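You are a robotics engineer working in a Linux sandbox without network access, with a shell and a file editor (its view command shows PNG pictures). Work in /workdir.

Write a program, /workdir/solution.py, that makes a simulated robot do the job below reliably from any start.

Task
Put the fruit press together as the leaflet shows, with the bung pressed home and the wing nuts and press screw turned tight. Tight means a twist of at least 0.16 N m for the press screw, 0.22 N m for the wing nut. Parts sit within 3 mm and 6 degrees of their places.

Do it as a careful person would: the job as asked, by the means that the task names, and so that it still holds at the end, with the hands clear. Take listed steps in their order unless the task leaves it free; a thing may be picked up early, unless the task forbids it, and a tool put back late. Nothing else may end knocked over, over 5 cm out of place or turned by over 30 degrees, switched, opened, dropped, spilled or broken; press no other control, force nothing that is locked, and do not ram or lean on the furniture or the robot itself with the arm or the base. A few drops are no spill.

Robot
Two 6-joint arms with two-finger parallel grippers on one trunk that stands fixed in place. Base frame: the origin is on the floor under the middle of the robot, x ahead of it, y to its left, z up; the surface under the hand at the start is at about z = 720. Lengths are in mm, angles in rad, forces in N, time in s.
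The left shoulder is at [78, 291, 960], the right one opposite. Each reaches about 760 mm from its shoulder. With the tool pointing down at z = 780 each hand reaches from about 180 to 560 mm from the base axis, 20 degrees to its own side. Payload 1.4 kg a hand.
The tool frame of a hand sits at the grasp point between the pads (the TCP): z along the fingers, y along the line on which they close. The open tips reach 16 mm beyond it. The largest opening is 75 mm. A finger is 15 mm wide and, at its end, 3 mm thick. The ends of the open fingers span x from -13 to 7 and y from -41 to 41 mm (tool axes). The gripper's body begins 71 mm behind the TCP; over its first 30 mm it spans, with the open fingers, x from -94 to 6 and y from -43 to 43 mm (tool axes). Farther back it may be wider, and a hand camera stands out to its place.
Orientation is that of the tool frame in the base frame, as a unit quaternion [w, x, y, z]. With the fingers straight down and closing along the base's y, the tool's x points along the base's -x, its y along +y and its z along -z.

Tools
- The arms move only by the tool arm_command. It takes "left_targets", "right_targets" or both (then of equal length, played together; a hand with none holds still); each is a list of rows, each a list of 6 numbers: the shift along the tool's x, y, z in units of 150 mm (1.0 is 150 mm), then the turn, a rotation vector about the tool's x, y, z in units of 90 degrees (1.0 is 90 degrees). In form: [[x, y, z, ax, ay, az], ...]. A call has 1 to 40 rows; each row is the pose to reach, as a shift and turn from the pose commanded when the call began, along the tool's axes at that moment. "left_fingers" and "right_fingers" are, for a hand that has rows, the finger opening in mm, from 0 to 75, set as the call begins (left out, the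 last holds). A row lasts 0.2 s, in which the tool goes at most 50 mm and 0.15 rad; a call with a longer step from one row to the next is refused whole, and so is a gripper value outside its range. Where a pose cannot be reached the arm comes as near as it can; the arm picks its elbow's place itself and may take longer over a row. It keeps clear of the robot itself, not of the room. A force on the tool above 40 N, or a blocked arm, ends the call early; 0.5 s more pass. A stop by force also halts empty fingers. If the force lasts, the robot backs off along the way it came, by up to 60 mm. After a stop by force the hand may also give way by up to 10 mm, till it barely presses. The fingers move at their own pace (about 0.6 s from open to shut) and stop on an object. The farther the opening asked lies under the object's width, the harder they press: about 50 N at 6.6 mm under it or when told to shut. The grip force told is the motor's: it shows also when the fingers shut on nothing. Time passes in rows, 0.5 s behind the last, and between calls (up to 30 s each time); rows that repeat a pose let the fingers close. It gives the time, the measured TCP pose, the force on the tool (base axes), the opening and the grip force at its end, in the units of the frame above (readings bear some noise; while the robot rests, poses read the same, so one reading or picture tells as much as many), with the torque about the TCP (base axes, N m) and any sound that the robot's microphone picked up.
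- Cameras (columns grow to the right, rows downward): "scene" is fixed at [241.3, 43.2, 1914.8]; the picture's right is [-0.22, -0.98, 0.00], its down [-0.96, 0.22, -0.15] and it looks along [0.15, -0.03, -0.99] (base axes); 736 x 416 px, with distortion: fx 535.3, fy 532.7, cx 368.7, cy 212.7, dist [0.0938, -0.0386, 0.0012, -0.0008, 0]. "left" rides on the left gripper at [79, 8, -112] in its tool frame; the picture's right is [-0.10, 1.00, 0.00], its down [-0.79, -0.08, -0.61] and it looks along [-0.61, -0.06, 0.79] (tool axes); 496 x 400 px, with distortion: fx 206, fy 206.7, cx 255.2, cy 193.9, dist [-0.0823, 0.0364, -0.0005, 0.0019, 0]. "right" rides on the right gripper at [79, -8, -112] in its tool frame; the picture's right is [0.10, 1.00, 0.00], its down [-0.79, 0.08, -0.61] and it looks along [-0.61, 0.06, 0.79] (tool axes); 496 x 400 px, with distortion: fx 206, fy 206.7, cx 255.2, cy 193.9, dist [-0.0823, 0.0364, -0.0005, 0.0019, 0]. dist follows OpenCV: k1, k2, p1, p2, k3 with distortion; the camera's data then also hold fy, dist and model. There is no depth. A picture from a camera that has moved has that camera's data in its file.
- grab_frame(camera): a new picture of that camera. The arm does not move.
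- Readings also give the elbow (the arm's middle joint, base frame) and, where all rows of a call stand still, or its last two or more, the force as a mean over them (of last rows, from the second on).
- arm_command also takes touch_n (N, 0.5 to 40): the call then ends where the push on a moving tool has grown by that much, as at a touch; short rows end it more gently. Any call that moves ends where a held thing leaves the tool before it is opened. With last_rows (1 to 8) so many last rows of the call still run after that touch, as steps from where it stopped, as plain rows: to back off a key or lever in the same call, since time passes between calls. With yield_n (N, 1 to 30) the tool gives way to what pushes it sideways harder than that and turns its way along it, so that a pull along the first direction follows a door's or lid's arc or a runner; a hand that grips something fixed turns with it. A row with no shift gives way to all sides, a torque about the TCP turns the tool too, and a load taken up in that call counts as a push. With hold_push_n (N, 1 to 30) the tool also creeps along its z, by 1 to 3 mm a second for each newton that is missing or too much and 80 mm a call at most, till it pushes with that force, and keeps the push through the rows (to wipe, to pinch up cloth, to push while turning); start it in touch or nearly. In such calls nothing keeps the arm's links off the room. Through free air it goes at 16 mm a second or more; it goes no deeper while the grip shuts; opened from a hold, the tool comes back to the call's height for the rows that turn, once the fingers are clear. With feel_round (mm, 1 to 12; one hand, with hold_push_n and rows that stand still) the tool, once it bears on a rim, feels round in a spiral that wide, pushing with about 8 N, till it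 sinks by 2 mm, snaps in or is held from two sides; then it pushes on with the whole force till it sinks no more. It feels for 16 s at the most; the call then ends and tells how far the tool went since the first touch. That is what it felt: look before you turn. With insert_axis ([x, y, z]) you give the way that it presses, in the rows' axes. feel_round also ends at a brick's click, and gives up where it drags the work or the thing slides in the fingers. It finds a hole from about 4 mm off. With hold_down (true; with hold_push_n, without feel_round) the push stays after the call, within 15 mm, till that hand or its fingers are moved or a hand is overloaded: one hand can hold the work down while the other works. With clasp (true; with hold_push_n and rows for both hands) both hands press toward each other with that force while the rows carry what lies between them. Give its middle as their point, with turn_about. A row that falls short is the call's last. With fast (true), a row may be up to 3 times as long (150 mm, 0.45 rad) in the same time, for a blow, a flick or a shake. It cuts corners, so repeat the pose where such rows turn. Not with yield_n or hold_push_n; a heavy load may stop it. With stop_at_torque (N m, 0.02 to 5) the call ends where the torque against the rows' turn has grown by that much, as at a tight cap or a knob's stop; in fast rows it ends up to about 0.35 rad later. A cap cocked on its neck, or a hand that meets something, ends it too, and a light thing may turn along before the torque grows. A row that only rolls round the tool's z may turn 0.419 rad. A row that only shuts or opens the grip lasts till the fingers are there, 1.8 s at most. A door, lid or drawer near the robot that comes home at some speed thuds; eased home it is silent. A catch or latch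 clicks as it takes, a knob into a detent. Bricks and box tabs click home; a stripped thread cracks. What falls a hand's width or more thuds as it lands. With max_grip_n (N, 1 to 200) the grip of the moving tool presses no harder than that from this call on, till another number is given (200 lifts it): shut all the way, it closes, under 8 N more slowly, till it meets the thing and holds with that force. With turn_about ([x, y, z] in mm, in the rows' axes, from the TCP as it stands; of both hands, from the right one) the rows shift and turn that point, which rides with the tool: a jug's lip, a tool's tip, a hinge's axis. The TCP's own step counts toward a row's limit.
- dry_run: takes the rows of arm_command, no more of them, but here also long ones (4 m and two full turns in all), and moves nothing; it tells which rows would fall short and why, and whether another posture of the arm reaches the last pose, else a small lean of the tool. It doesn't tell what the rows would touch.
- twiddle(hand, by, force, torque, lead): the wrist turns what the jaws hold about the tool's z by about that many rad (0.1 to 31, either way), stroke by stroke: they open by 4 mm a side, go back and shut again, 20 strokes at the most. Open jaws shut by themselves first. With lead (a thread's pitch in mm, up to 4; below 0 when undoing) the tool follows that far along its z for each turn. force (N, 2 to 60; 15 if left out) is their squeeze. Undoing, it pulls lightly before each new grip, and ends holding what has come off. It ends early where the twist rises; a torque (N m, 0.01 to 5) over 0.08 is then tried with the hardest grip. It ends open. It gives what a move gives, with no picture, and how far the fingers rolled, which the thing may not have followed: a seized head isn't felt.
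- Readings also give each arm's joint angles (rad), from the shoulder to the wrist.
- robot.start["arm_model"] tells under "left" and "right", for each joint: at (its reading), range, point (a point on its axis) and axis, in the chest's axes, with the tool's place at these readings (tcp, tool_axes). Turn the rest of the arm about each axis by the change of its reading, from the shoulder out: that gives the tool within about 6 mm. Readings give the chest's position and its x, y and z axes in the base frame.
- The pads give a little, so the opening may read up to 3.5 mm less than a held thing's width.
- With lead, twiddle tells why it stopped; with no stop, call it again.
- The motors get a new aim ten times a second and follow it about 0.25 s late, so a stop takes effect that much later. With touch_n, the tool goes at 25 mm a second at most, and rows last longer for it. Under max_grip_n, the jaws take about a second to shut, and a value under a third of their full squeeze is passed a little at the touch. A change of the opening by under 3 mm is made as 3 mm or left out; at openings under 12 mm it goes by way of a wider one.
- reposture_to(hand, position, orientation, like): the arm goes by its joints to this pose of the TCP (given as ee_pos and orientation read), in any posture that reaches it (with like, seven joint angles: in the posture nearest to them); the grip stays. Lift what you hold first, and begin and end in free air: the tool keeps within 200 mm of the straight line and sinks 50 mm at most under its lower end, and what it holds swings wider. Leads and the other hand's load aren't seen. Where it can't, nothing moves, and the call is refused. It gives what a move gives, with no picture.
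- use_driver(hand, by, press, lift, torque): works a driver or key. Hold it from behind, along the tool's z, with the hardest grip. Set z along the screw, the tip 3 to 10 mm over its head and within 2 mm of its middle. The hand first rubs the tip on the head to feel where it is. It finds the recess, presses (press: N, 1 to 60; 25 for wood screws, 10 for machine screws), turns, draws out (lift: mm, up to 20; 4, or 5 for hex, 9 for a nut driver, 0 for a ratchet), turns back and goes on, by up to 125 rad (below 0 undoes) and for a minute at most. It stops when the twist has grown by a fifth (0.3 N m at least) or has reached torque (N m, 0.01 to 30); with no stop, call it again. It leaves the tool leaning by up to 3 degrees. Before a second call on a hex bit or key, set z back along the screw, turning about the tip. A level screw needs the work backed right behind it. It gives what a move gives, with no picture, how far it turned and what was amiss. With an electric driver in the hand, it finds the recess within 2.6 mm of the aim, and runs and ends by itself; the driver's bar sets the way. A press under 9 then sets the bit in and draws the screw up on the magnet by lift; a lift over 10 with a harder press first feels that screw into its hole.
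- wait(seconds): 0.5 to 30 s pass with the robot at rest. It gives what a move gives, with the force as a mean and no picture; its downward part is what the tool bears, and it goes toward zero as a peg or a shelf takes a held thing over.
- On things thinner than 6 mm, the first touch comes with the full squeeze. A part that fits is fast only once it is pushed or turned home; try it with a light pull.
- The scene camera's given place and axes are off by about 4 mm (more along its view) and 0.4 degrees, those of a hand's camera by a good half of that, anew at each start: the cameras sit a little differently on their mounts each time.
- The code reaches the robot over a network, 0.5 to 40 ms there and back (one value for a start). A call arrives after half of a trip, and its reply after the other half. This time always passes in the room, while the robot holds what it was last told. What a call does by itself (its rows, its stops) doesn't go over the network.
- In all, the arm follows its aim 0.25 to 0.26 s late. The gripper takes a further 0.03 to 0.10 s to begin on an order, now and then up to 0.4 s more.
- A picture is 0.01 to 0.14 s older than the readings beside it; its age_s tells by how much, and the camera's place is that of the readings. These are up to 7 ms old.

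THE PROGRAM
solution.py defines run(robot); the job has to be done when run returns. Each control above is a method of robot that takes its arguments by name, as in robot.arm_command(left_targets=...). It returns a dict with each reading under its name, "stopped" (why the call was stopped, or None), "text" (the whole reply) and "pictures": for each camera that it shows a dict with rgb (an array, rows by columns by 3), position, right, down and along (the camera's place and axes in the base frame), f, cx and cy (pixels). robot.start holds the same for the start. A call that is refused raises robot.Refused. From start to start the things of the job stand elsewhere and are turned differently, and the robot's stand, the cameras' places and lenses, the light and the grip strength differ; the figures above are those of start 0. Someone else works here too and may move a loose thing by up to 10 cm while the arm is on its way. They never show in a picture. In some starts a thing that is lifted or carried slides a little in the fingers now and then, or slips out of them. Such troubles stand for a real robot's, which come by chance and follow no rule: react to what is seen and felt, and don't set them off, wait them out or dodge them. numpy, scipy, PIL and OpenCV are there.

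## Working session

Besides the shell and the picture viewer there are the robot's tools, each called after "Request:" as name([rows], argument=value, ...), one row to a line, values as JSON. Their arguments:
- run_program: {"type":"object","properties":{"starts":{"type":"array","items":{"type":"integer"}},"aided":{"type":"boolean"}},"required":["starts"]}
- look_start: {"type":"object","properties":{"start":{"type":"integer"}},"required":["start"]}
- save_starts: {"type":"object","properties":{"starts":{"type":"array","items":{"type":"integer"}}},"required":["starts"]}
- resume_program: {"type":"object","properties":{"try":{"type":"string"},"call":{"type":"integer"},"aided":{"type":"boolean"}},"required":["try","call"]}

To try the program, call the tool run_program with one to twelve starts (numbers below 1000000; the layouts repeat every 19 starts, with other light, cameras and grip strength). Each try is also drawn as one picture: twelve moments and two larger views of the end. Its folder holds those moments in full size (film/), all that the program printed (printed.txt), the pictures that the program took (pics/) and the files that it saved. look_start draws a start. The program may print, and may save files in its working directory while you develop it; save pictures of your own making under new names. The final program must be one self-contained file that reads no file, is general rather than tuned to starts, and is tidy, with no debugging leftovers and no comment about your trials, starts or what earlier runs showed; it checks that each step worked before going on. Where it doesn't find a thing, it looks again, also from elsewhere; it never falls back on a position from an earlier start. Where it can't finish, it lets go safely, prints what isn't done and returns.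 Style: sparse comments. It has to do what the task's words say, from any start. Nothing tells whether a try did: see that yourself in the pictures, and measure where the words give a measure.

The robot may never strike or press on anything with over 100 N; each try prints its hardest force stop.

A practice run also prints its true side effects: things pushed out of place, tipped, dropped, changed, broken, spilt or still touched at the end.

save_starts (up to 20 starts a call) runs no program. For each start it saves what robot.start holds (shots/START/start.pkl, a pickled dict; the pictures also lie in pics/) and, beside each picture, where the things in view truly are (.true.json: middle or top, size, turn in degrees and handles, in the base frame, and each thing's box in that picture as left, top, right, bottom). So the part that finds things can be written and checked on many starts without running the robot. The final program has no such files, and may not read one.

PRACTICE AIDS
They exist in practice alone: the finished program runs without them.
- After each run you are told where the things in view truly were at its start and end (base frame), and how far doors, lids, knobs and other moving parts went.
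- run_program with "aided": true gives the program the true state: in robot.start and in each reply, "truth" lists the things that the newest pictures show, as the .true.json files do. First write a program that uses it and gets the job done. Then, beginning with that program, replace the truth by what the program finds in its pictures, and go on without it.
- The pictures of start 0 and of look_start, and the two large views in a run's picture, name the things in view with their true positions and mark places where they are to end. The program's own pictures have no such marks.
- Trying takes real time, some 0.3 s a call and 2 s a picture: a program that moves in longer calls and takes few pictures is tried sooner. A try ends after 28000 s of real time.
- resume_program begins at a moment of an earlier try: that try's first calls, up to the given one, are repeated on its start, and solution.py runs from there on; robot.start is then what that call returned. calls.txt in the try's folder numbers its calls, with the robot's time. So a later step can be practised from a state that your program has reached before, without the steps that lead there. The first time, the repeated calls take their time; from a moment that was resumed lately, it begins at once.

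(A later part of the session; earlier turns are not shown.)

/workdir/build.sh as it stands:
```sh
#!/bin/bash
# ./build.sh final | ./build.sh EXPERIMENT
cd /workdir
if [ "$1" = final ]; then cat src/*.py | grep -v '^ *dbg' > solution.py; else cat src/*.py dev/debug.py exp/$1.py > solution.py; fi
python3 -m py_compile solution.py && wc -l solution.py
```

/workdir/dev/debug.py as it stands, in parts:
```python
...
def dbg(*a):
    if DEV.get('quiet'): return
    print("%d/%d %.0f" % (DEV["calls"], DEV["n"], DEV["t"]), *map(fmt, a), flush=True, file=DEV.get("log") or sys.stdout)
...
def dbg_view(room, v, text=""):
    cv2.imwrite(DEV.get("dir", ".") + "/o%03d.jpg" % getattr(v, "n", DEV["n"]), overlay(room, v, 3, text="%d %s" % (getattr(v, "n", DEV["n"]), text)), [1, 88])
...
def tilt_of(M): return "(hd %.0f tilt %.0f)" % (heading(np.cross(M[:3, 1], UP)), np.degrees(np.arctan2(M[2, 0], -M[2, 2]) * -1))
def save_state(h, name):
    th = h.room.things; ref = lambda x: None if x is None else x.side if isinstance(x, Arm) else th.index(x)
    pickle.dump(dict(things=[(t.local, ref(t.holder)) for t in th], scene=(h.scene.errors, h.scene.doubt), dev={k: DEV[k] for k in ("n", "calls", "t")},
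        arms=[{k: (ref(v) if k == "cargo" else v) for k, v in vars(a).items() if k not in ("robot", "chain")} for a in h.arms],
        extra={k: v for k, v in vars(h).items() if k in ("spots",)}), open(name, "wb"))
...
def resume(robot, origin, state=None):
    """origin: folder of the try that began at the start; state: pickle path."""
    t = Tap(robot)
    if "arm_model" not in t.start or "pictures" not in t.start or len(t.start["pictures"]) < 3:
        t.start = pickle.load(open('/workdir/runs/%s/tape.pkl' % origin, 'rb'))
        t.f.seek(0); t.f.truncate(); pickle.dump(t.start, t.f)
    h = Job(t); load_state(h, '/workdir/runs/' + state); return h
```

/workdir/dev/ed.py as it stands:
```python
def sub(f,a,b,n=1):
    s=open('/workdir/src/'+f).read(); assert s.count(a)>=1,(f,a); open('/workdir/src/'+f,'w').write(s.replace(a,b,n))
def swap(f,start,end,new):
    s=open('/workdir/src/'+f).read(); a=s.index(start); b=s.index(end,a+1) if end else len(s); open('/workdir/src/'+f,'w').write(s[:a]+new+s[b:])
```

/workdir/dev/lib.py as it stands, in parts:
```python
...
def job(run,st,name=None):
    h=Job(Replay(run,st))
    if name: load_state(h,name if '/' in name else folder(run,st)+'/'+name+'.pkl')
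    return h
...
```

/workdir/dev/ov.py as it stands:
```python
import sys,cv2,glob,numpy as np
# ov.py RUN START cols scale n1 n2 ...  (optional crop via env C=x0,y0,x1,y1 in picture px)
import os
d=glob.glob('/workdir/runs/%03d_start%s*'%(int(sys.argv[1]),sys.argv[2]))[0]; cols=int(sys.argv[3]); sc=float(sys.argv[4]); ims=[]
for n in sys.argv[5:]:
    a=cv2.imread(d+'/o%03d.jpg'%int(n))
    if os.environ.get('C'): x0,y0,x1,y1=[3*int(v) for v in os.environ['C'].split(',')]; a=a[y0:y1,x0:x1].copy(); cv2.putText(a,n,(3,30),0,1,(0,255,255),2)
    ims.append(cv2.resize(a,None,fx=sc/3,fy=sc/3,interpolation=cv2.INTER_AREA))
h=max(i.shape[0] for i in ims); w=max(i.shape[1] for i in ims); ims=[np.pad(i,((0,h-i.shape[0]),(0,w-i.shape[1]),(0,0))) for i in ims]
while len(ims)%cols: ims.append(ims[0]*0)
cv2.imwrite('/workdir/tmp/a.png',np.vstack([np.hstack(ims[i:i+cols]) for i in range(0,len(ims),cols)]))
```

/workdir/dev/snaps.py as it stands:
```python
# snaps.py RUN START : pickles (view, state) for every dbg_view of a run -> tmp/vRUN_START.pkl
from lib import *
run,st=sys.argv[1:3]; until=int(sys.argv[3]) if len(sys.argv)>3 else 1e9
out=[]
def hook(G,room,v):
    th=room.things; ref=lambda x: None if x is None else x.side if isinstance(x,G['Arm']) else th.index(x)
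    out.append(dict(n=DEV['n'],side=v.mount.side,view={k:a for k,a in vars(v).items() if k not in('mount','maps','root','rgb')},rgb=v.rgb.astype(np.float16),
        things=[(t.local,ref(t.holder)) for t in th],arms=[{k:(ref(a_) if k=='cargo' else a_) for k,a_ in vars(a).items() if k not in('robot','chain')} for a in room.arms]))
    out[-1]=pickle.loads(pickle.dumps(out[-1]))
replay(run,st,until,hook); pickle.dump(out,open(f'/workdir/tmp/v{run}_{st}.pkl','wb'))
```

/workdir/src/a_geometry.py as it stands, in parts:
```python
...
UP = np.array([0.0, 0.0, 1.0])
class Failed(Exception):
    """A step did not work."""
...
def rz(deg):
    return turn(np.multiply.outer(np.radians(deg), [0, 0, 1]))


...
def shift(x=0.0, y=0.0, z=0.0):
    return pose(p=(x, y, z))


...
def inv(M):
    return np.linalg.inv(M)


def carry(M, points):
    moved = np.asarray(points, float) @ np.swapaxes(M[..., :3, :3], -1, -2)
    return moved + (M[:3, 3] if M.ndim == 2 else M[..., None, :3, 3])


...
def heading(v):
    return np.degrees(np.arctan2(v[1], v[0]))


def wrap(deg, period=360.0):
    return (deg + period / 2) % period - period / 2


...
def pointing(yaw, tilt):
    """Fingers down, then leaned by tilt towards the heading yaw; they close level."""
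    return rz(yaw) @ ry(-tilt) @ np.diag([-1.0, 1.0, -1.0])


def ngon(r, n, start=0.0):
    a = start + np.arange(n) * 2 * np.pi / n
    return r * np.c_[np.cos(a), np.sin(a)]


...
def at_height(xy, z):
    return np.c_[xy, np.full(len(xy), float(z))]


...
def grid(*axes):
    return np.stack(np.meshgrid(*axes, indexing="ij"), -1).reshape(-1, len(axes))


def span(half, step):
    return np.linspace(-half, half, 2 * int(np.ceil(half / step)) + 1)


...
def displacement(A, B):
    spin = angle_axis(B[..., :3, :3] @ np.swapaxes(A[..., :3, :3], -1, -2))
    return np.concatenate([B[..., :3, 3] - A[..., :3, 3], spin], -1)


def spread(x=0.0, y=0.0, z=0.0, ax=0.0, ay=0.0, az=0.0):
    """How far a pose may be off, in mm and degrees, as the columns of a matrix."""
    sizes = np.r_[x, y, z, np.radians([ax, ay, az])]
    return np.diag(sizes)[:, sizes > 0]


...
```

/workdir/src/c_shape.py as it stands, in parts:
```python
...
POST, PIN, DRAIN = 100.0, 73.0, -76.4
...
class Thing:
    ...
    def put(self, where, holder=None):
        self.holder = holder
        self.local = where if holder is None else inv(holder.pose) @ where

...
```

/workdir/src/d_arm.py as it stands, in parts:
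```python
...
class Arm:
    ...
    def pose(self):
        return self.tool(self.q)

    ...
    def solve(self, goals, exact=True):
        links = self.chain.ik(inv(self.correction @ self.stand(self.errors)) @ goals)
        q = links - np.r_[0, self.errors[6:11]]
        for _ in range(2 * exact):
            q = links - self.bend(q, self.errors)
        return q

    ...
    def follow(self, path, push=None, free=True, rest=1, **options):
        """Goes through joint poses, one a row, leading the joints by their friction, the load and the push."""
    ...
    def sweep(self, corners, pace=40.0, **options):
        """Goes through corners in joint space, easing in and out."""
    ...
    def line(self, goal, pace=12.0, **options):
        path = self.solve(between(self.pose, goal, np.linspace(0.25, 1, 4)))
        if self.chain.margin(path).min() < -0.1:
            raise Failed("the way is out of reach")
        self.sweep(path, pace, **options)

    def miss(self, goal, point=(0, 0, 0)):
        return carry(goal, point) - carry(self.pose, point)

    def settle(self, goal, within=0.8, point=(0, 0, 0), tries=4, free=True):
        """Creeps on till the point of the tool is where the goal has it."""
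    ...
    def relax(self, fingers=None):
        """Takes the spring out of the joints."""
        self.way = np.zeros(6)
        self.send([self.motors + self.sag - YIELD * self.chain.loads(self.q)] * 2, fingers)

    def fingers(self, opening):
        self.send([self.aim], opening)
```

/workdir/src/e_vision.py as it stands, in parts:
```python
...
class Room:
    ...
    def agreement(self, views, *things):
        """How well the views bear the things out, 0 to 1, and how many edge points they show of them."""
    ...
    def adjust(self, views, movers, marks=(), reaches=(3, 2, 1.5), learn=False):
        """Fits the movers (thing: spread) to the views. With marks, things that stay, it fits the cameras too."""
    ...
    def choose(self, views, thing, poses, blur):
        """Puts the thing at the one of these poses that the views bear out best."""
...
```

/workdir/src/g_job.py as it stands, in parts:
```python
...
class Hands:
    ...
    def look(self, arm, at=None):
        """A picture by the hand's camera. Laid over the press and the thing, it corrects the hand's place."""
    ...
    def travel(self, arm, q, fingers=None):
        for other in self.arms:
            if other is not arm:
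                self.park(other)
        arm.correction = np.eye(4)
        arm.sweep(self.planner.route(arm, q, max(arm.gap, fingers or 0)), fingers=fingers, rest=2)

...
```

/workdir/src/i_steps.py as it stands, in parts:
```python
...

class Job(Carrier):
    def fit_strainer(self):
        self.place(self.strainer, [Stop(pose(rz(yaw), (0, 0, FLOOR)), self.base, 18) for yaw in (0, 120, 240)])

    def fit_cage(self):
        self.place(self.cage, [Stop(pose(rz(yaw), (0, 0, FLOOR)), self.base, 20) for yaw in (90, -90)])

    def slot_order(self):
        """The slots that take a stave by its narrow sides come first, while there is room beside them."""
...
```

View /workdir/tmp/a.png

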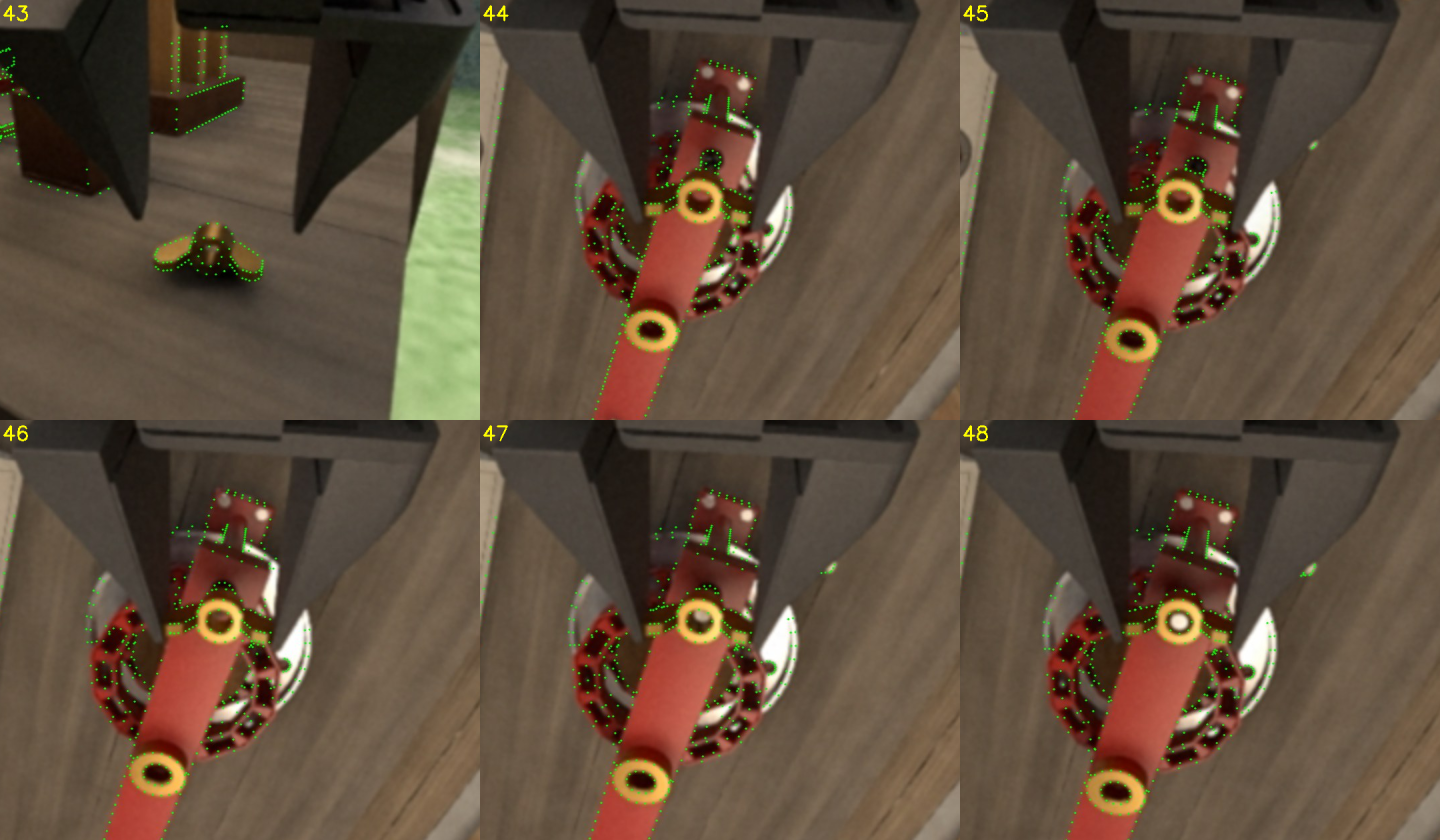

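View /workdir/runs/026_start15/film.png

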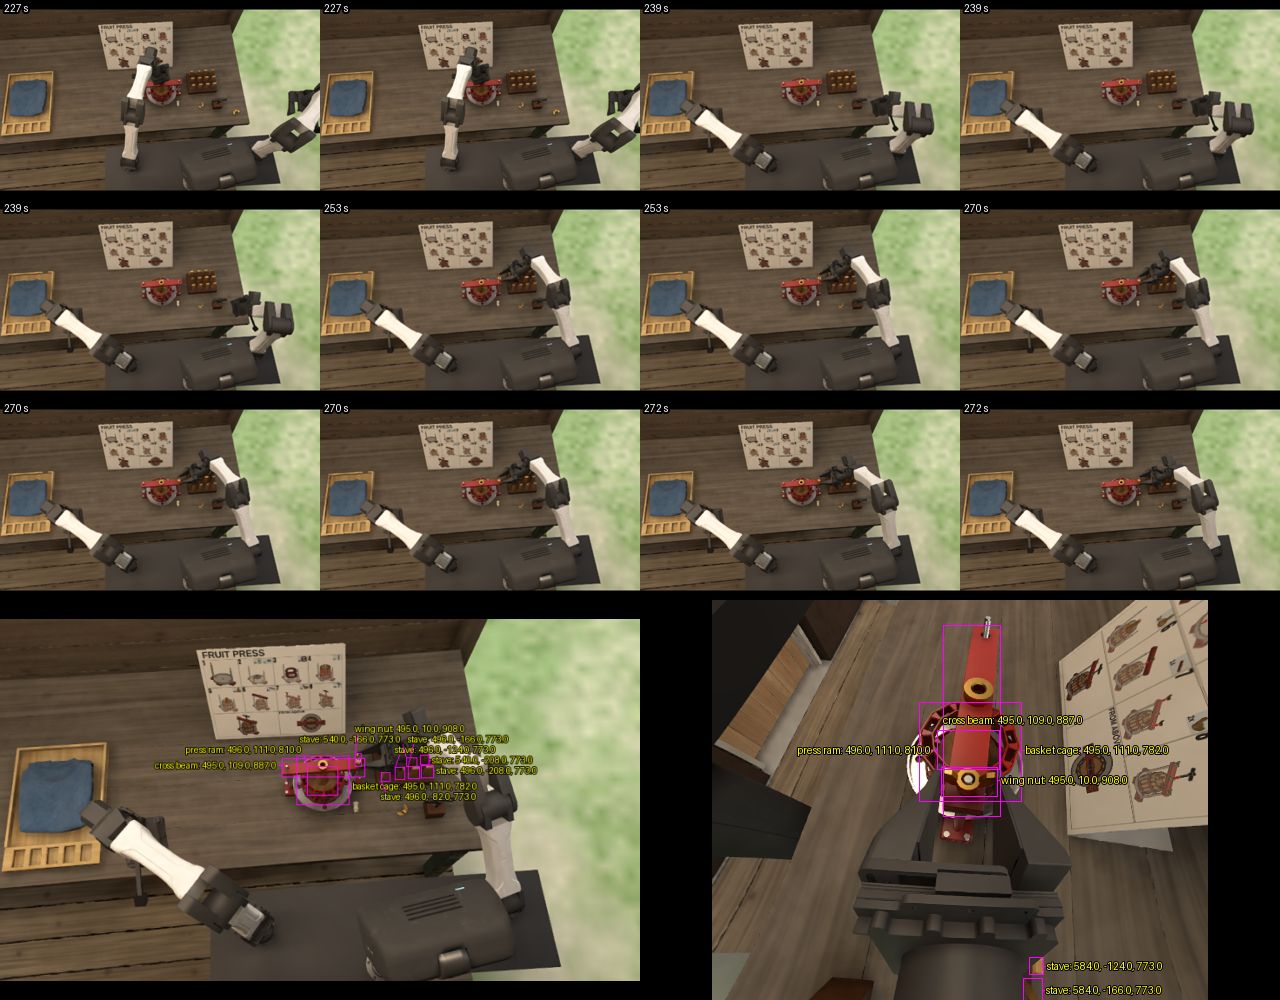

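```bash
cd /workdir; mv src/i_steps.py src/j_steps.py; cat > src/i_turn.py <<'EOF'


# ---------------------------------------------------------------- turning

TIP = np.array([2.5, 0, 11.0])


def clockwise(point, deg, pitch=0.0):
    """The motion of a right-hand thread that stands upright at the point."""
    return pose(rz(-deg), point - np.multiply.outer(deg, UP) * pitch / 360) @ pose(p=-point)


class Turner(Carrier):
    def gauge(self, arm, thing, sunk=0.0, doubt=4.0):
        """Finds how a part stands on its thread."""
        view, first = self.look(arm, self.base), thing.pose
        yaw, height = grid(np.arange(0, 180, 3.0), span(doubt, 0.8) - sunk).T
        self.room.choose([view], thing, pose(rz(yaw), first[:3, 3] + np.outer(height, UP)), 1.0)
        self.room.adjust([view], {thing: spread(0.2, 0.2, 1.5, az=4)})
        fit, count = self.room.agreement([view], thing)
        dbg("  gauge", thing, fit, count)
        dbg_view(self.room, view)
        return fit

    def crank_attitude(self, centre, radius, travel):
        """The arm and the turn of its hand with which the closed fingertips go round best."""
        ring = centre + np.vstack([at_height(ngon(radius + 6, 6), z) for z in (-travel, 30)])
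        yaw, tilt = grid(np.arange(-90, 91, 10), np.arange(15, 66, 5)).T
        options = []
        for arm in self.arms:
            stack = arm.solve(pose(pointing(yaw, tilt)[:, None], ring) @ pose(p=-TIP), exact=False)
            margin = arm.chain.margin(stack).min(1)
            cost = tilt / 20 + 15 * np.maximum(0.4 - margin, 0) ** 2 + 0.5 * np.abs(stack[:, 0, 4] - np.pi / 2)
            options += [(cost[k], arm, pointing(yaw[k], tilt[k])) for k in np.flatnonzero(margin > 0.08)]
        if not options:
            raise Failed("the thread is out of reach")
        return min(options, key=lambda option: option[0])[1:]
EOF
sed -i 's/^class Job(Carrier)/class Job(Turner)/' src/j_steps.py
cat > exp/e4.py <<'EOF'

def run(robot):
    h=resume(robot,'024_start15','026_start15/on.pkl'); b=h.base; nut=h.nuts[1]; arm=h.right
    axis=carry(b.pose,[0,-POST,0])
    arm.relax(); arm.cargo=None; nut.put(pose(rz(heading(nut.pose[:3,0])),np.r_[axis[:2],nut.pose[2,3]]),b); arm.fingers(52)
    h.gauge(arm,nut)
    arm.line(shift(z=35)@arm.pose,8,free=False); h.gauge(arm,nut)
    arm,R=h.crank_attitude(nut.pose[:3,3]+16*UP,15,10); dbg(arm,tilt_of(pose(R)))
    def at(angle,z,r=15): return pose(R,axis*[1,1,0]+rz(angle)@[r,0,0]+np.multiply.outer(z,UP))@pose(p=-TIP)
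    h.travel(arm,arm.solve(at(0,nut.pose[2,3]+50,0)),0); h.gauge(arm,nut); dbg('SAVE above'); save_state(h,'above.pkl')
    for rnd in range(3):
        a=heading(nut.pose[:3,0])+90; z=nut.pose[2,3]+16
        arm.line(at(a,z+18),10); arm.settle(at(a,z+18),1,TIP); arm.line(at(a,z),8,free=False)
        for k in range(2):
            angles=a-np.arange(1,17)*22.5; a-=360
            arm.follow(arm.solve(at(angles,z-1.0*np.arange(1,17)/16)),free=False); z-=1.0
            dbg('turn',arm.miss(at(a,z),TIP),arm.force)
        arm.line(at(a+20,z+20),8,free=False); arm.line(at(0,z+34,0),10); h.gauge(arm,nut,2)
    dbg('SAVE cranked'); save_state(h,'cranked.pkl')
EOF
./build.sh e4; tail -3 runs/026_start15/calls.txt
```

```text
2083 solution.py
171 270.0 s grab_frame
172 271.4 s arm_command
173 272.1 s reposture_to
```

Request:
resume_program(try="026_start15", call=171)

```text
start 15: the program ran to its end; ended at 326 s after 29 calls; force stops 0; side effects: none; picture: runs/027_start15/film.png
truly, at the start (base frame, mm): strainer disc middle [362.0, 477.0, 730.0], turned -93.0 degrees; basket cage middle [527.0, 370.0, 756.0], turned -107.0 degrees; stave middle [496.0, -82.0, 773.0], turned 0.0 degrees; stave middle [496.0, -124.0, 773.0], turned 0.0 degrees; stave middle [496.0, -166.0, 773.0], turned 0.0 degrees; stave middle [496.0, -208.0, 773.0], turned 0.0 degrees; stave middle [540.0, -82.0, 773.0], turned 0.0 degrees; stave middle [540.0, -124.0, 773.0], turned 0.0 degrees; stave middle [540.0, -166.0, 773.0], turned 0.0 degrees; stave middle [540.0, -208.0, 773.0], turned 0.0 degrees; stave middle [584.0, -82.0, 773.0], turned 0.0 degrees; stave middle [584.0, -124.0, 773.0], turned 0.0 degrees; stave middle [584.0, -166.0, 773.0], turned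 0.0 degrees; stave middle [584.0, -208.0, 773.0], turned 0.0 degrees; press ram middle [339.0, 316.0, 764.0], turned -107.0 degrees; cross beam middle [349.0, 46.0, 733.0], turned -83.0 degrees
truly, at the end (base frame, mm): strainer disc middle [495.0, 110.0, 756.0], turned -89.0 degrees; basket cage middle [495.0, 111.0, 782.0], turned 90.0 degrees; stave middle [496.0, -82.0, 773.0], turned 0.0 degrees; stave middle [496.0, -124.0, 773.0], turned 0.0 degrees; stave middle [496.0, -166.0, 773.0], turned 0.0 degrees; stave middle [496.0, -208.0, 773.0], turned 0.0 degrees; stave middle [540.0, -82.0, 773.0], turned 0.0 degrees; stave middle [540.0, -124.0, 773.0], turned 0.0 degrees; stave middle [540.0, -166.0, 773.0], turned 0.0 degrees; stave middle [540.0, -208.0, 773.0], turned 0.0 degrees; stave middle [584.0, -82.0, 773.0], turned 0.0 degrees; stave middle [584.0, -124.0, 773.0], turned 0.0 degrees; stave middle [584.0, -166.0, 773.0], turned 0.0 degrees; stave middle [584.0, -208.0, 773.0], turned 0.0 degrees; press ram middle [496.0, 111.0, 810.0], turned -105.0 degrees; cross beam middle [495.0, 109.0, 887.0], turned -90.0 degrees
```

```bash
cd /workdir; grep -v camera runs/027_start15/log.txt | cut -c1-200;  C=160,150,340,300 python3 dev/ov.py 27 15 3 2.5 49 50 51 52 53 54
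```

```text
174/49 272   gauge wing nut[494.7 0.1 897.3 yaw 13.5 slant 0.0] 0.51 83
176/50 274   gauge wing nut[494.8 0.0 898.4 yaw 13.8 slant 0.0] 0.61 86
176/50 274 left (hd -40 tilt 30)
179/51 283   gauge wing nut[494.7 -0.0 897.1 yaw 14.7 slant 0.0] 0.51 84
179/51 283 SAVE above
182/51 291 turn [ 4.73 11.68 -4.32] [-4.9  1.4 -1.1]
183/51 295 turn [ 5.13  7.62 -3.67] [-4.2  0.4 -0.8]
186/52 298   gauge wing nut[494.8 -0.0 897.0 yaw 99.1 slant 0.0] 0.39 77
189/52 305 turn [-6.5   1.85 -4.34] [ 3.4 -2.2  0.6]
190/52 309 turn [-4.13  0.23 -4.03] [ 3.  -2.   1.3]
193/53 312   gauge wing nut[494.8 0.0 896.8 yaw 101.5 slant 0.0] 0.50 76
196/53 319 turn [-4.94 -0.25 -3.98] [ 3.4 -2.   1.2]
197/53 323 turn [-10.94   1.9   -5.23] [ 2.6 -1.5  0.9]
200/54 326   gauge wing nut[494.9 0.1 897.0 yaw 94.1 slant 0.0] 0.51 78
200/54 326 SAVE cranked
```

View /workdir/tmp/a.png

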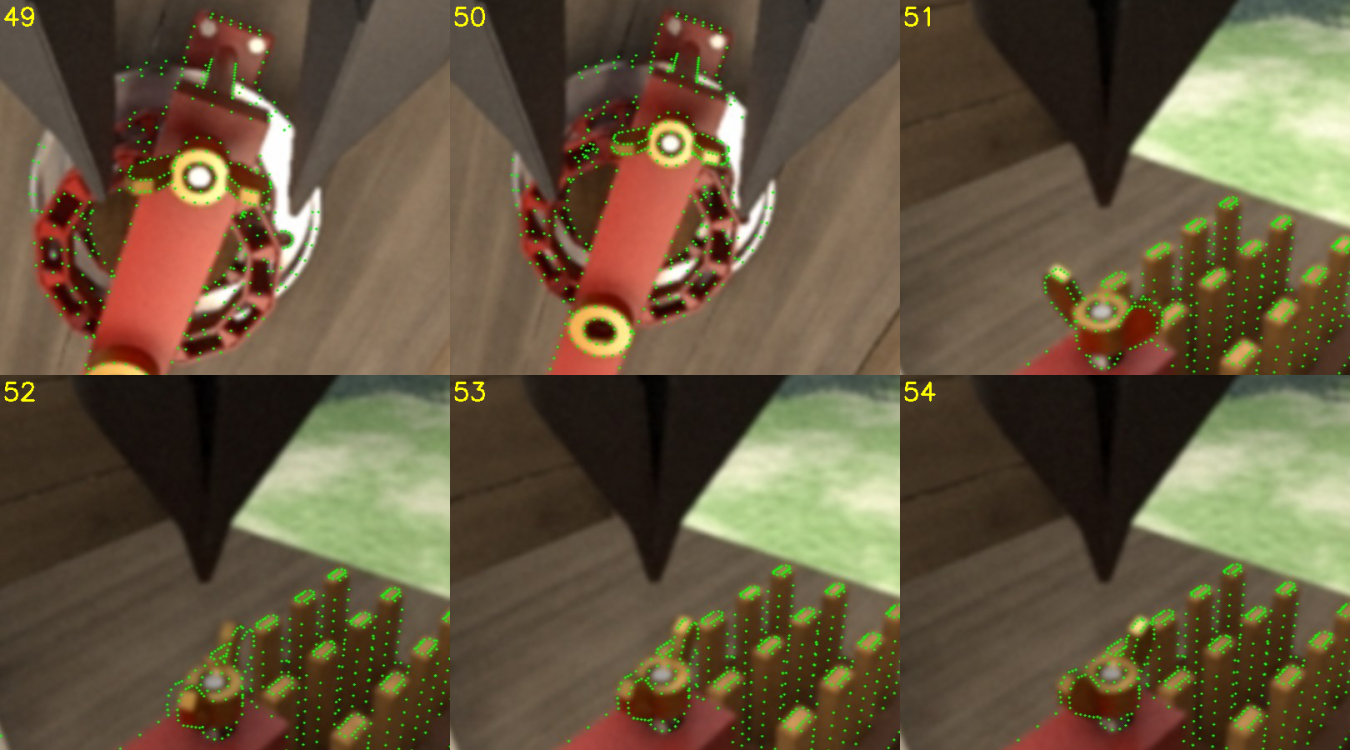

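```bash
cd /workdir; cat > exp/e4.py <<'EOF'

def run(robot):
    h=resume(robot,'024_start15','027_start15/above.pkl'); b=h.base; nut=h.nuts[1]
    axis=carry(b.pose,[0,-POST,0])
    arm,R=h.crank_attitude(nut.pose[:3,3]+16*UP,15,10); dbg(arm,tilt_of(pose(R)))
    def at(angle,z,r=15): return pose(R,axis*[1,1,0]+rz(angle)@[r,0,0]+np.multiply.outer(z,UP))@pose(p=-TIP)
    a=heading(nut.pose[:3,0])+90; z=nut.pose[2,3]+16
    arm.line(at(a,z+18),10); arm.settle(at(a,z+18),1,TIP); arm.line(at(a,z),8,free=False); arm.settle(at(a,z),1,TIP)
    h.gauge(arm,nut)
    for k in range(11):
        angles=a-np.arange(1,4)*20; a-=60
        arm.follow(arm.solve(at(angles,z+0*angles)),free=False)
        d=carry(arm.pose,TIP)-axis
        dbg('turn',wrap(a),'tip at',heading(d),np.hypot(*d[:2]),arm.miss(at(a,z),TIP),arm.force)
        h.gauge(arm,nut,0,2)
EOF
./build.sh e4
```

```text
2079 solution.py
```

Request:
resume_program(try="027_start15", call=179)

```text
start 15: the program ran to its end; ended at 305 s after 26 calls; force stops 0; side effects: none; picture: runs/028_start15/film.png
truly, at the start (base frame, mm): strainer disc middle [362.0, 477.0, 730.0], turned -93.0 degrees; basket cage middle [527.0, 370.0, 756.0], turned -107.0 degrees; stave middle [496.0, -82.0, 773.0], turned 0.0 degrees; stave middle [496.0, -124.0, 773.0], turned 0.0 degrees; stave middle [496.0, -166.0, 773.0], turned 0.0 degrees; stave middle [496.0, -208.0, 773.0], turned 0.0 degrees; stave middle [540.0, -82.0, 773.0], turned 0.0 degrees; stave middle [540.0, -124.0, 773.0], turned 0.0 degrees; stave middle [540.0, -166.0, 773.0], turned 0.0 degrees; stave middle [540.0, -208.0, 773.0], turned 0.0 degrees; stave middle [584.0, -82.0, 773.0], turned 0.0 degrees; stave middle [584.0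, -124.0, 773.0], turned 0.0 degrees; stave middle [584.0, -166.0, 773.0], turned 0.0 degrees; stave middle [584.0, -208.0, 773.0], turned 0.0 degrees; press ram middle [339.0, 316.0, 764.0], turned -107.0 degrees; cross beam middle [349.0, 46.0, 733.0], turned -83.0 degrees
truly, at the end (base frame, mm): strainer disc middle [495.0, 110.0, 756.0], turned -89.0 degrees; basket cage middle [495.0, 111.0, 782.0], turned 90.0 degrees; stave middle [496.0, -82.0, 773.0], turned 0.0 degrees; stave middle [496.0, -124.0, 773.0], turned 0.0 degrees; stave middle [496.0, -166.0, 773.0], turned 0.0 degrees; stave middle [496.0, -208.0, 773.0], turned 0.0 degrees; stave middle [540.0, -82.0, 773.0], turned 0.0 degrees; stave middle [540.0, -124.0, 773.0], turned 0.0 degrees; stave middle [540.0, -166.0, 773.0], turned 0.0 degrees; stave middle [540.0, -208.0, 773.0], turned 0.0 degrees; stave middle [584.0, -82.0, 773.0], turned 0.0 degrees; stave middle [584.0, -124.0, 773.0], turned 0.0 degrees; stave middle [584.0, -166.0, 773.0], turned 0.0 degrees; stave middle [584.0, -208.0, 773.0], turned 0.0 degrees; press ram middle [496.0, 111.0, 810.0], turned -105.0 degrees; cross beam middle [495.0, 109.0, 887.0], turned -90.0 degrees
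```

```bash
cd /workdir; grep -v camera runs/028_start15/log.txt | cut -c1-200;  C=200,170,300,260 python3 dev/ov.py 28 15 4 3.4 52 53 54 55 56 57 58 59 60 61 62 63
```

```text
179/51 283 left (hd -40 tilt 30)
183/52 288   gauge wing nut[494.7 -0.1 897.2 yaw 11.3 slant 0.0] 0.51 37
184/52 289 turn 44.65 tip at 70.53 13.06 [ 6.32 -1.77  0.7 ] [-4.4  3.8 -1.4]
185/53 289   gauge wing nut[494.7 -0.1 897.1 yaw 12.7 slant 0.0] 0.49 55
186/53 291 turn -15.35 tip at 46.05 12.19 [  6.   -12.75   1.15] [-5.7  5.6 -0.2]
187/54 291   gauge wing nut[494.7 -0.1 897.6 yaw -2.5 slant 0.0] 0.45 48
188/54 292 turn -75.35 tip at 31.48 8.63 [ -3.57 -19.02   0.84] [5.  1.2 1.4]
189/55 292   gauge wing nut[494.6 -0.1 896.6 yaw 30.9 slant 0.0] 0.29 67
190/55 294 turn -135.35 tip at 34.37 9.06 [-18.15 -15.66   0.8 ] [6.7 2.2 0.1]
191/56 294   gauge wing nut[494.6 -0.1 897.5 yaw 156.7 slant 0.0] 0.51 53
192/56 296 turn 164.65 tip at 159.43 5.90 [-8.94  1.9  -3.54] [ 3.6 -1.9  0.6]
193/57 296   gauge wing nut[494.6 -0.1 897.1 yaw 157.1 slant 0.0] 0.52 50
194/57 297 turn 104.65 tip at 103.22 14.80 [-0.41  0.1  -1.68] [-2.7  1.5 -1. ]
195/58 297   gauge wing nut[494.6 -0.1 896.9 yaw 155.9 slant 0.0] 0.58 41
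196/58 298 turn 44.65 tip at 42.33 14.71 [-0.2   0.64 -1.45] [-4.1  2.7 -1.5]
197/59 298   gauge wing nut[494.7 -0.0 896.8 yaw 158.5 slant 0.0] 0.51 66
198/59 300 turn -15.35 tip at -1.13 16.75 [-2.28 -3.64 -3.14] [-3.2  2.5 -1. ]
199/60 300   gauge wing nut[494.9 0.1 897.5 yaw 159.1 slant 0.0] 0.46 66
200/60 302 turn -75.35 tip at -18.39 14.83 [-10.28  -9.83  -3.05] [ 5.8 -0.4  1.2]
201/61 302   gauge wing nut[495.0 0.2 897.4 yaw 147.0 slant 0.0] 0.42 69
202/61 303 turn -135.35 tip at -44.20 9.18 [-17.25  -4.14  -3.97] [ 6.4 -1.1  0.2]
203/62 303   gauge wing nut[495.0 0.2 896.6 yaw 118.0 slant 0.0] 0.56 61
204/62 305 turn 164.65 tip at 173.31 11.13 [-3.41  2.67 -0.89] [ 2.6 -3.   0.8]
205/63 305   gauge wing nut[495.0 0.3 897.0 yaw 118.7 slant 0.0] 0.45 44
```

View /workdir/tmp/a.png

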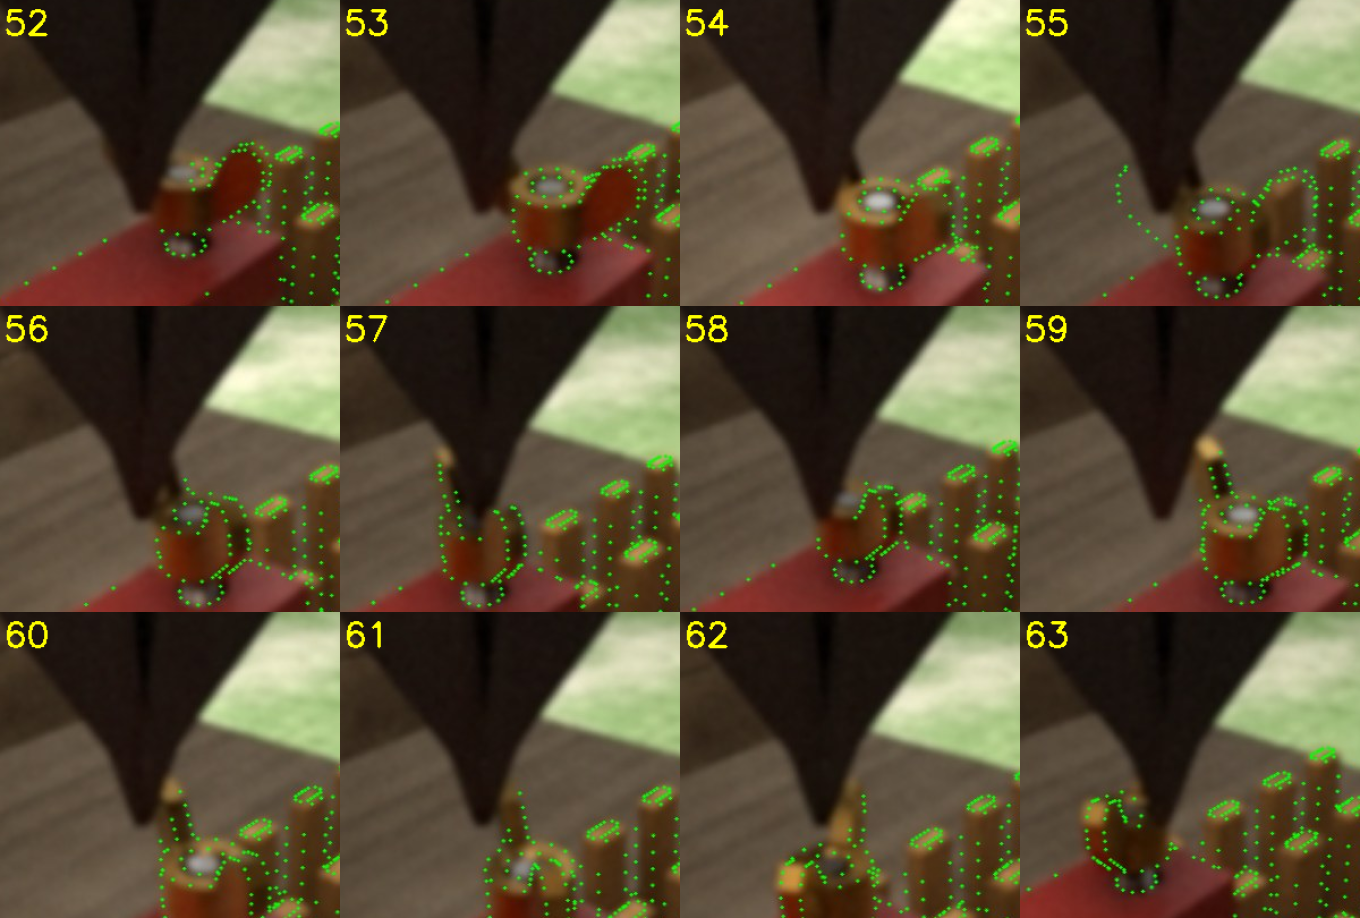

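```bash
cd /workdir/dev; cat > p8.py <<'EOF'
from lib import *
h=job(24,15)
hd=np.arange(-180,180,5.)
def rng(ok):
    best=(0,0)
    for i in range(len(ok)):
        if ok[i] and not ok[i-1]:
            n=0
            while ok[(i+n)%len(ok)]: n+=1
            best=max(best,(n*5-5,hd[i]))
    return best
for name,ys,z in (('nut',(210,160,110,60,10,-40,-90,-140),906),('screw top',(110,60,10,-40),1000),('screw low',(110,60,10,-40),955)):
  for y in ys:
    out=[]
    for arm in h.arms:
        if (y>-60 if arm is h.left else y<70):
            r=[]
            for t in (0,10,20,30,40,50,60,75,90):
                q=arm.solve(pose(pointing(hd,t),(495,y,z))@shift(0,0,-8)); w,a=rng(arm.chain.margin(q)>0.07); r.append('%3d'%w)
            out.append(arm.side[0]+' '+' '.join(r))
    print(name,y,' | '.join(out))
print(h.left.chain.limits)
EOF
python3 p8.py
```

```text
nut 210 l  80 225 200 185 175 165 160 145  20
nut 160 l  55 225 190 175 175 165 155 145  25
nut 110 l  30 185 175 170 165 160 155 145  40
nut 60 l   0   0 145 155 155 155 150 145 120 | r   0   0   0  70 110 120 130 140 130
nut 10 l   0   0  90 130 145 145 145 145 125 | r   0   0  40 120 135 140 140 140 125
nut -40 l   0   0   0  95 120 135 135 140 125 | r   0   0 130 150 150 150 150 145 120
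nut -90 r  15 150 165 160 160 160 155 150  45
nut -140 r  40 220 180 170 170 160 160 150  30
screw top 110 l   0   0  60 115 130 135 140 140 120
screw top 60 l   0   0   0 100 120 130 135 140 120 | r   0   0   0   0  60 100 115 130 130
screw top 10 l   0   0   0  55 105 125 130 135 125 | r   0   0   0  20  95 115 130 135 125
screw top -40 l   0   0   0   0  75 105 120 135 125 | r   0   0   0  85 120 130 135 140 120
screw low 110 l   0   0 125 145 150 150 150 145 120
screw low 60 l   0   0  95 130 140 145 145 140 120 | r   0   0   0   0  90 110 120 130 130
screw low 10 l   0   0   0 100 125 135 140 140 125 | r   0   0   0  85 120 130 140 140 125
screw low -40 l   0   0   0  45 100 120 130 135 125 | r   0   0  60 120 135 140 140 140 120
[[-2.58  3.02]
 [-1.54  2.06]
 [ 0.03  3.05]
 [-1.54  1.54]
 [ 0.03  3.11]
 [-2.06  2.06]]
```

```bash
cd /workdir; cat >> src/i_turn.py <<'EOF'

    def stroke_room(self, arm, tools, axis):
        """How far clockwise the arm can turn these tool poses about the axis."""
        angles = np.arange(0, 181, 7.5)
        margins = arm.chain.margin(arm.solve(clockwise(axis, angles) @ tools[:, None], exact=False))
        return np.cumprod(margins > 0.1, 1)[:, 1:].sum(1) * 7.5

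    def purchase(self, thing):
        """The hold on a part on its thread that gives the longest stroke: arm, grasp, width and angle."""
        options, tilts = [], np.arange(15, 61, 5.0)
        for arm, (frame, width, _), flip in itertools.product(self.arms, thing.part.turns, (0, 180)):
            grasps = frame @ pose(pointing(flip, tilts)) @ pose(p=-TIP)
            angles = self.stroke_room(arm, thing.pose @ grasps, thing.pose[:3, 3])
            far = np.linalg.norm(arm.pose[:3, 3] - thing.middle) > 150
            options += [(angle - tilt / 2 - 25 * far, arm, grasp, width, angle) for angle, tilt, grasp in zip(angles, tilts, grasps)]
        return max(options, key=lambda option: option[0])[1:]
EOF
cat > exp/e4.py <<'EOF'

def run(robot):
    h=resume(robot,'024_start15','027_start15/above.pkl'); b=h.base; nut=h.nuts[1]; arm=h.left
    nut.part.turns=[(pose(rz(-90),(0,0,15)),40,0),(pose(rz(0),(0,0,9)),16.8,0)]
    total=0
    for k in range(26):
        arm,grasp,width,angle=h.purchase(nut); goal=nut.pose@grasp; axis=nut.pose[:3,3]
        dbg('STROKE',arm,tilt_of(goal),width,angle)
        arm.sweep([arm.solve(shift(z=22)@goal)],fingers=width+16)
        h.gauge(arm,nut,0,3); goal=nut.pose@grasp; axis=nut.pose[:3,3]
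        arm.line(goal,8,free=False); arm.settle(goal,1.2,TIP,2,free=False); arm.relax(0); dbg('gap',arm.gap,arm.miss(goal,TIP))
        save_state(h,'s%d.pkl'%k); dbg('SAVE',k)
        local=inv(arm.pose)@nut.pose; first=arm.pose; done=0; step=30 if nut.pose[2,3]>891.5 else 6
        stop=False
        while done<angle-1:
            nxt=min(done+step,angle); path=clockwise(axis,np.linspace(done,nxt,int(step/7)+2)[1:],1.5)@first; done=nxt
            arm.follow(arm.solve(path),free=False)
            lag=np.degrees(displacement(arm.pose,path[-1])[3:])
            dbg(' turn',total+done,'lag',lag,arm.miss(path[-1],TIP),arm.force,arm.torque,arm.gap)
            if abs(lag[2])>1.5: step=3
            if abs(lag[2])>9: stop=True; break
        total+=done
        arm.relax(); nut.put(pose(rz(heading((arm.pose@local)[:3,0])),axis-UP*done/240),b); arm.fingers(width+16)
        arm.line(shift(z=22)@arm.pose,10,free=False)
        if stop: break
    h.gauge(arm,nut,0,3)
EOF
./build.sh e4
```

```text
2106 solution.py
```

Request:
resume_program(try="027_start15", call=179)

```text
start 15: the program crashed; ended at 298 s after 10 calls; force stops 0; side effects: none; picture: runs/029_start15/film.png
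truly, at the start (base frame, mm): strainer disc middle [362.0, 477.0, 730.0], turned -93.0 degrees; basket cage middle [527.0, 370.0, 756.0], turned -107.0 degrees; stave middle [496.0, -82.0, 773.0], turned 0.0 degrees; stave middle [496.0, -124.0, 773.0], turned 0.0 degrees; stave middle [496.0, -166.0, 773.0], turned 0.0 degrees; stave middle [496.0, -208.0, 773.0], turned 0.0 degrees; stave middle [540.0, -82.0, 773.0], turned 0.0 degrees; stave middle [540.0, -124.0, 773.0], turned 0.0 degrees; stave middle [540.0, -166.0, 773.0], turned 0.0 degrees; stave middle [540.0, -208.0, 773.0], turned 0.0 degrees; stave middle [584.0, -82.0, 773.0], turned 0.0 degrees; stave middle [584.0, -124.0, 773.0], turned 0.0 degrees; stave middle [584.0, -166.0, 773.0], turned 0.0 degrees; stave middle [584.0, -208.0, 773.0], turned 0.0 degrees; press ram middle [339.0, 316.0, 764.0], turned -107.0 degrees; cross beam middle [349.0, 46.0, 733.0], turned -83.0 degrees
truly, at the end (base frame, mm): strainer disc middle [495.0, 110.0, 756.0], turned -89.0 degrees; basket cage middle [495.0, 111.0, 782.0], turned 90.0 degrees; stave middle [496.0, -82.0, 773.0], turned 0.0 degrees; stave middle [496.0, -124.0, 773.0], turned 0.0 degrees; stave middle [496.0, -166.0, 773.0], turned 0.0 degrees; stave middle [496.0, -208.0, 773.0], turned 0.0 degrees; stave middle [540.0, -82.0, 773.0], turned 0.0 degrees; stave middle [540.0, -124.0, 773.0], turned 0.0 degrees; stave middle [540.0, -166.0, 773.0], turned 0.0 degrees; stave middle [540.0, -208.0, 773.0], turned 0.0 degrees; stave middle [584.0, -82.0, 773.0], turned 0.0 degrees; stave middle [584.0, -124.0, 773.0], turned 0.0 degrees; stave middle [584.0, -166.0, 773.0], turned 0.0 degrees; stave middle [584.0, -208.0, 773.0], turned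 0.0 degrees; press ram middle [496.0, 111.0, 810.0], turned -105.0 degrees; cross beam middle [495.0, 109.0, 887.0], turned -90.0 degrees
Traceback (most recent call last):
  File "solution.py", line 2104, in run
    arm.line(shift(z=22)@arm.pose,10,free=False)
    ~~~~~~~~^^^^^^^^^^^^^^^^^^^^^^^^^^^^^^^^^^^^
  File "solution.py", line 758, in line
    raise Failed("the way is out of reach")
<run_path>.Failed: the way is out of reach
```

```bash
cd /workdir; grep -v 'camera\|SAVE' runs/029_start15/log.txt | cut -c1-150 | awk '/turn/{n++; if (n<9) print; else last[n]=$0; next} {print} END{for(i=n-45;i<=n;i++) print last[i]}' | cut -d' ' -f1,3-
```

```text
179/51 STROKE left (hd 15 tilt 45) 16.80 120.00
181/52   gauge wing nut[494.8 -0.1 897.7 yaw 14.2 slant 0.0] 0.61 75
183/52 gap 15.90 [ 0.28  1.28 -1.82]
184/52  turn 30 lag [ 0.36 -0.05 -0.83] [-0.9   0.67  0.27] [ 2.4 -2.8  0.3] [-0.05  0.02  0.04] 15.90
185/52  turn 60 lag [ 0.68  0.19 -0.67] [-0.83  1.93  0.08] [-1.1 -0.1  0.4] [-0.06  0.13  0.08] 15.70
186/52  turn 90 lag [ 0.33 -0.21 -0.27] [ 0.06  2.9  -0.31] [-2.9  0.6  0.4] [-0.04  0.14  0.07] 15.70
187/52  turn 120 lag [ 0.23 -0.77 -0.43] [ 1.09  3.46 -0.67] [-4.6  1.2  0.4] [0.05 0.17 0.08] 15.70
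```

```bash
cd /workdir; PYTHONPATH=dev python3 -c "
from ed import *
sub('i_turn.py','''        margins = arm.chain.margin(arm.solve(clockwise(axis, angles) @ tools[:, None], exact=False))
''','''        paths = clockwise(axis, angles) @ tools[:, None]
        margins = arm.chain.margin(arm.solve(np.array([paths, shift(z=25) @ paths]), exact=False)).min(0)
''')"; ./build.sh e4
```

```text
2107 solution.py
```

Request:
resume_program(try="027_start15", call=179)

```text
start 15: the program crashed; ended at 303 s after 13 calls; force stops 0; side effects: none; picture: runs/030_start15/film.png
truly, at the start (base frame, mm): strainer disc middle [362.0, 477.0, 730.0], turned -93.0 degrees; basket cage middle [527.0, 370.0, 756.0], turned -107.0 degrees; stave middle [496.0, -82.0, 773.0], turned 0.0 degrees; stave middle [496.0, -124.0, 773.0], turned 0.0 degrees; stave middle [496.0, -166.0, 773.0], turned 0.0 degrees; stave middle [496.0, -208.0, 773.0], turned 0.0 degrees; stave middle [540.0, -82.0, 773.0], turned 0.0 degrees; stave middle [540.0, -124.0, 773.0], turned 0.0 degrees; stave middle [540.0, -166.0, 773.0], turned 0.0 degrees; stave middle [540.0, -208.0, 773.0], turned 0.0 degrees; stave middle [584.0, -82.0, 773.0], turned 0.0 degrees; stave middle [584.0, -124.0, 773.0], turned 0.0 degrees; stave middle [584.0, -166.0, 773.0], turned 0.0 degrees; stave middle [584.0, -208.0, 773.0], turned 0.0 degrees; press ram middle [339.0, 316.0, 764.0], turned -107.0 degrees; cross beam middle [349.0, 46.0, 733.0], turned -83.0 degrees
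truly, at the end (base frame, mm): strainer disc middle [495.0, 110.0, 756.0], turned -89.0 degrees; basket cage middle [495.0, 111.0, 782.0], turned 90.0 degrees; stave middle [496.0, -82.0, 773.0], turned 0.0 degrees; stave middle [496.0, -124.0, 773.0], turned 0.0 degrees; stave middle [496.0, -166.0, 773.0], turned 0.0 degrees; stave middle [496.0, -208.0, 773.0], turned 0.0 degrees; stave middle [540.0, -82.0, 773.0], turned 0.0 degrees; stave middle [540.0, -124.0, 773.0], turned 0.0 degrees; stave middle [540.0, -166.0, 773.0], turned 0.0 degrees; stave middle [540.0, -208.0, 773.0], turned 0.0 degrees; stave middle [584.0, -82.0, 773.0], turned 0.0 degrees; stave middle [584.0, -124.0, 773.0], turned 0.0 degrees; stave middle [584.0, -166.0, 773.0], turned 0.0 degrees; stave middle [584.0, -208.0, 773.0], turned 0.0 degrees; press ram middle [496.0, 111.0, 810.0], turned -105.0 degrees; cross beam middle [495.0, 109.0, 887.0], turned -90.0 degrees
Traceback (most recent call last):
  File "solution.py", line 2092, in run
    arm.line(goal,8,free=False); arm.settle(goal,1.2,TIP,2,free=False); arm.relax(0); dbg('gap',arm.gap,arm.miss(goal,TIP))
    ~~~~~~~~^^^^^^^^^^^^^^^^^^^
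  File "solution.py", line 758, in line
    raise Failed("the way is out of reach")
<run_path>.Failed: the way is out of reach
```

```bash
cd /workdir; grep 'STROKE\|gauge\|gap\|SOUND\|STOP' runs/030_start15/log.txt | cut -d' ' -f1,3- | sed 's/wing nut//;s/slant 0.0//' | paste - - - | tr -s ' \t' ' '; grep 'turn\|SOUND' runs/030_start15/log.txt | tail -40 | cut -d' ' -f1,3-
```

```text
179/51 STROKE left (hd 15 tilt 40) 16.80 112.50 181/52 gauge [494.7 -0.0 897.4 yaw 14.9 ] 0.66 78 183/52 gap 15.90 [-0.48 1.86 -2.43]
190/52 STROKE left (hd -8 tilt 40) 40 90.00 192/53 gauge [494.7 -0.1 897.0 yaw 84.4 ] 0.55 86 
184/52  turn 30 lag [ 0.13  0.06 -0.89] [-1.63  0.29  1.04] [ 2.8 -2.9  0.3] [-0.04 -0.04  0.04] 15.90
185/52  turn 60 lag [ 0.28  0.04 -0.59] [-1.77  1.92  0.99] [-1.7  0.2  0.4] [-0.05  0.06  0.08] 15.90
186/52  turn 90 lag [ 0.27 -0.06 -0.4 ] [-0.8   3.39  0.67] [-3.   0.8  0.4] [-0.02  0.11  0.07] 15.90
187/52  turn 112.50 lag [ 0.35 -0.11 -0.36] [-0.02  4.09  0.47] [-4.7  1.3  0.4] [0.06 0.12 0.08] 15.90
```

```bash
cd /workdir; PYTHONPATH=dev python3 -c "
from ed import *
sub('i_turn.py','grid(np.arange(0, 180, 3.0), span','grid(heading(first[:3, 0]) + span(90, 3), span')"; ./build.sh e4
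```

```text
2107 solution.py
```

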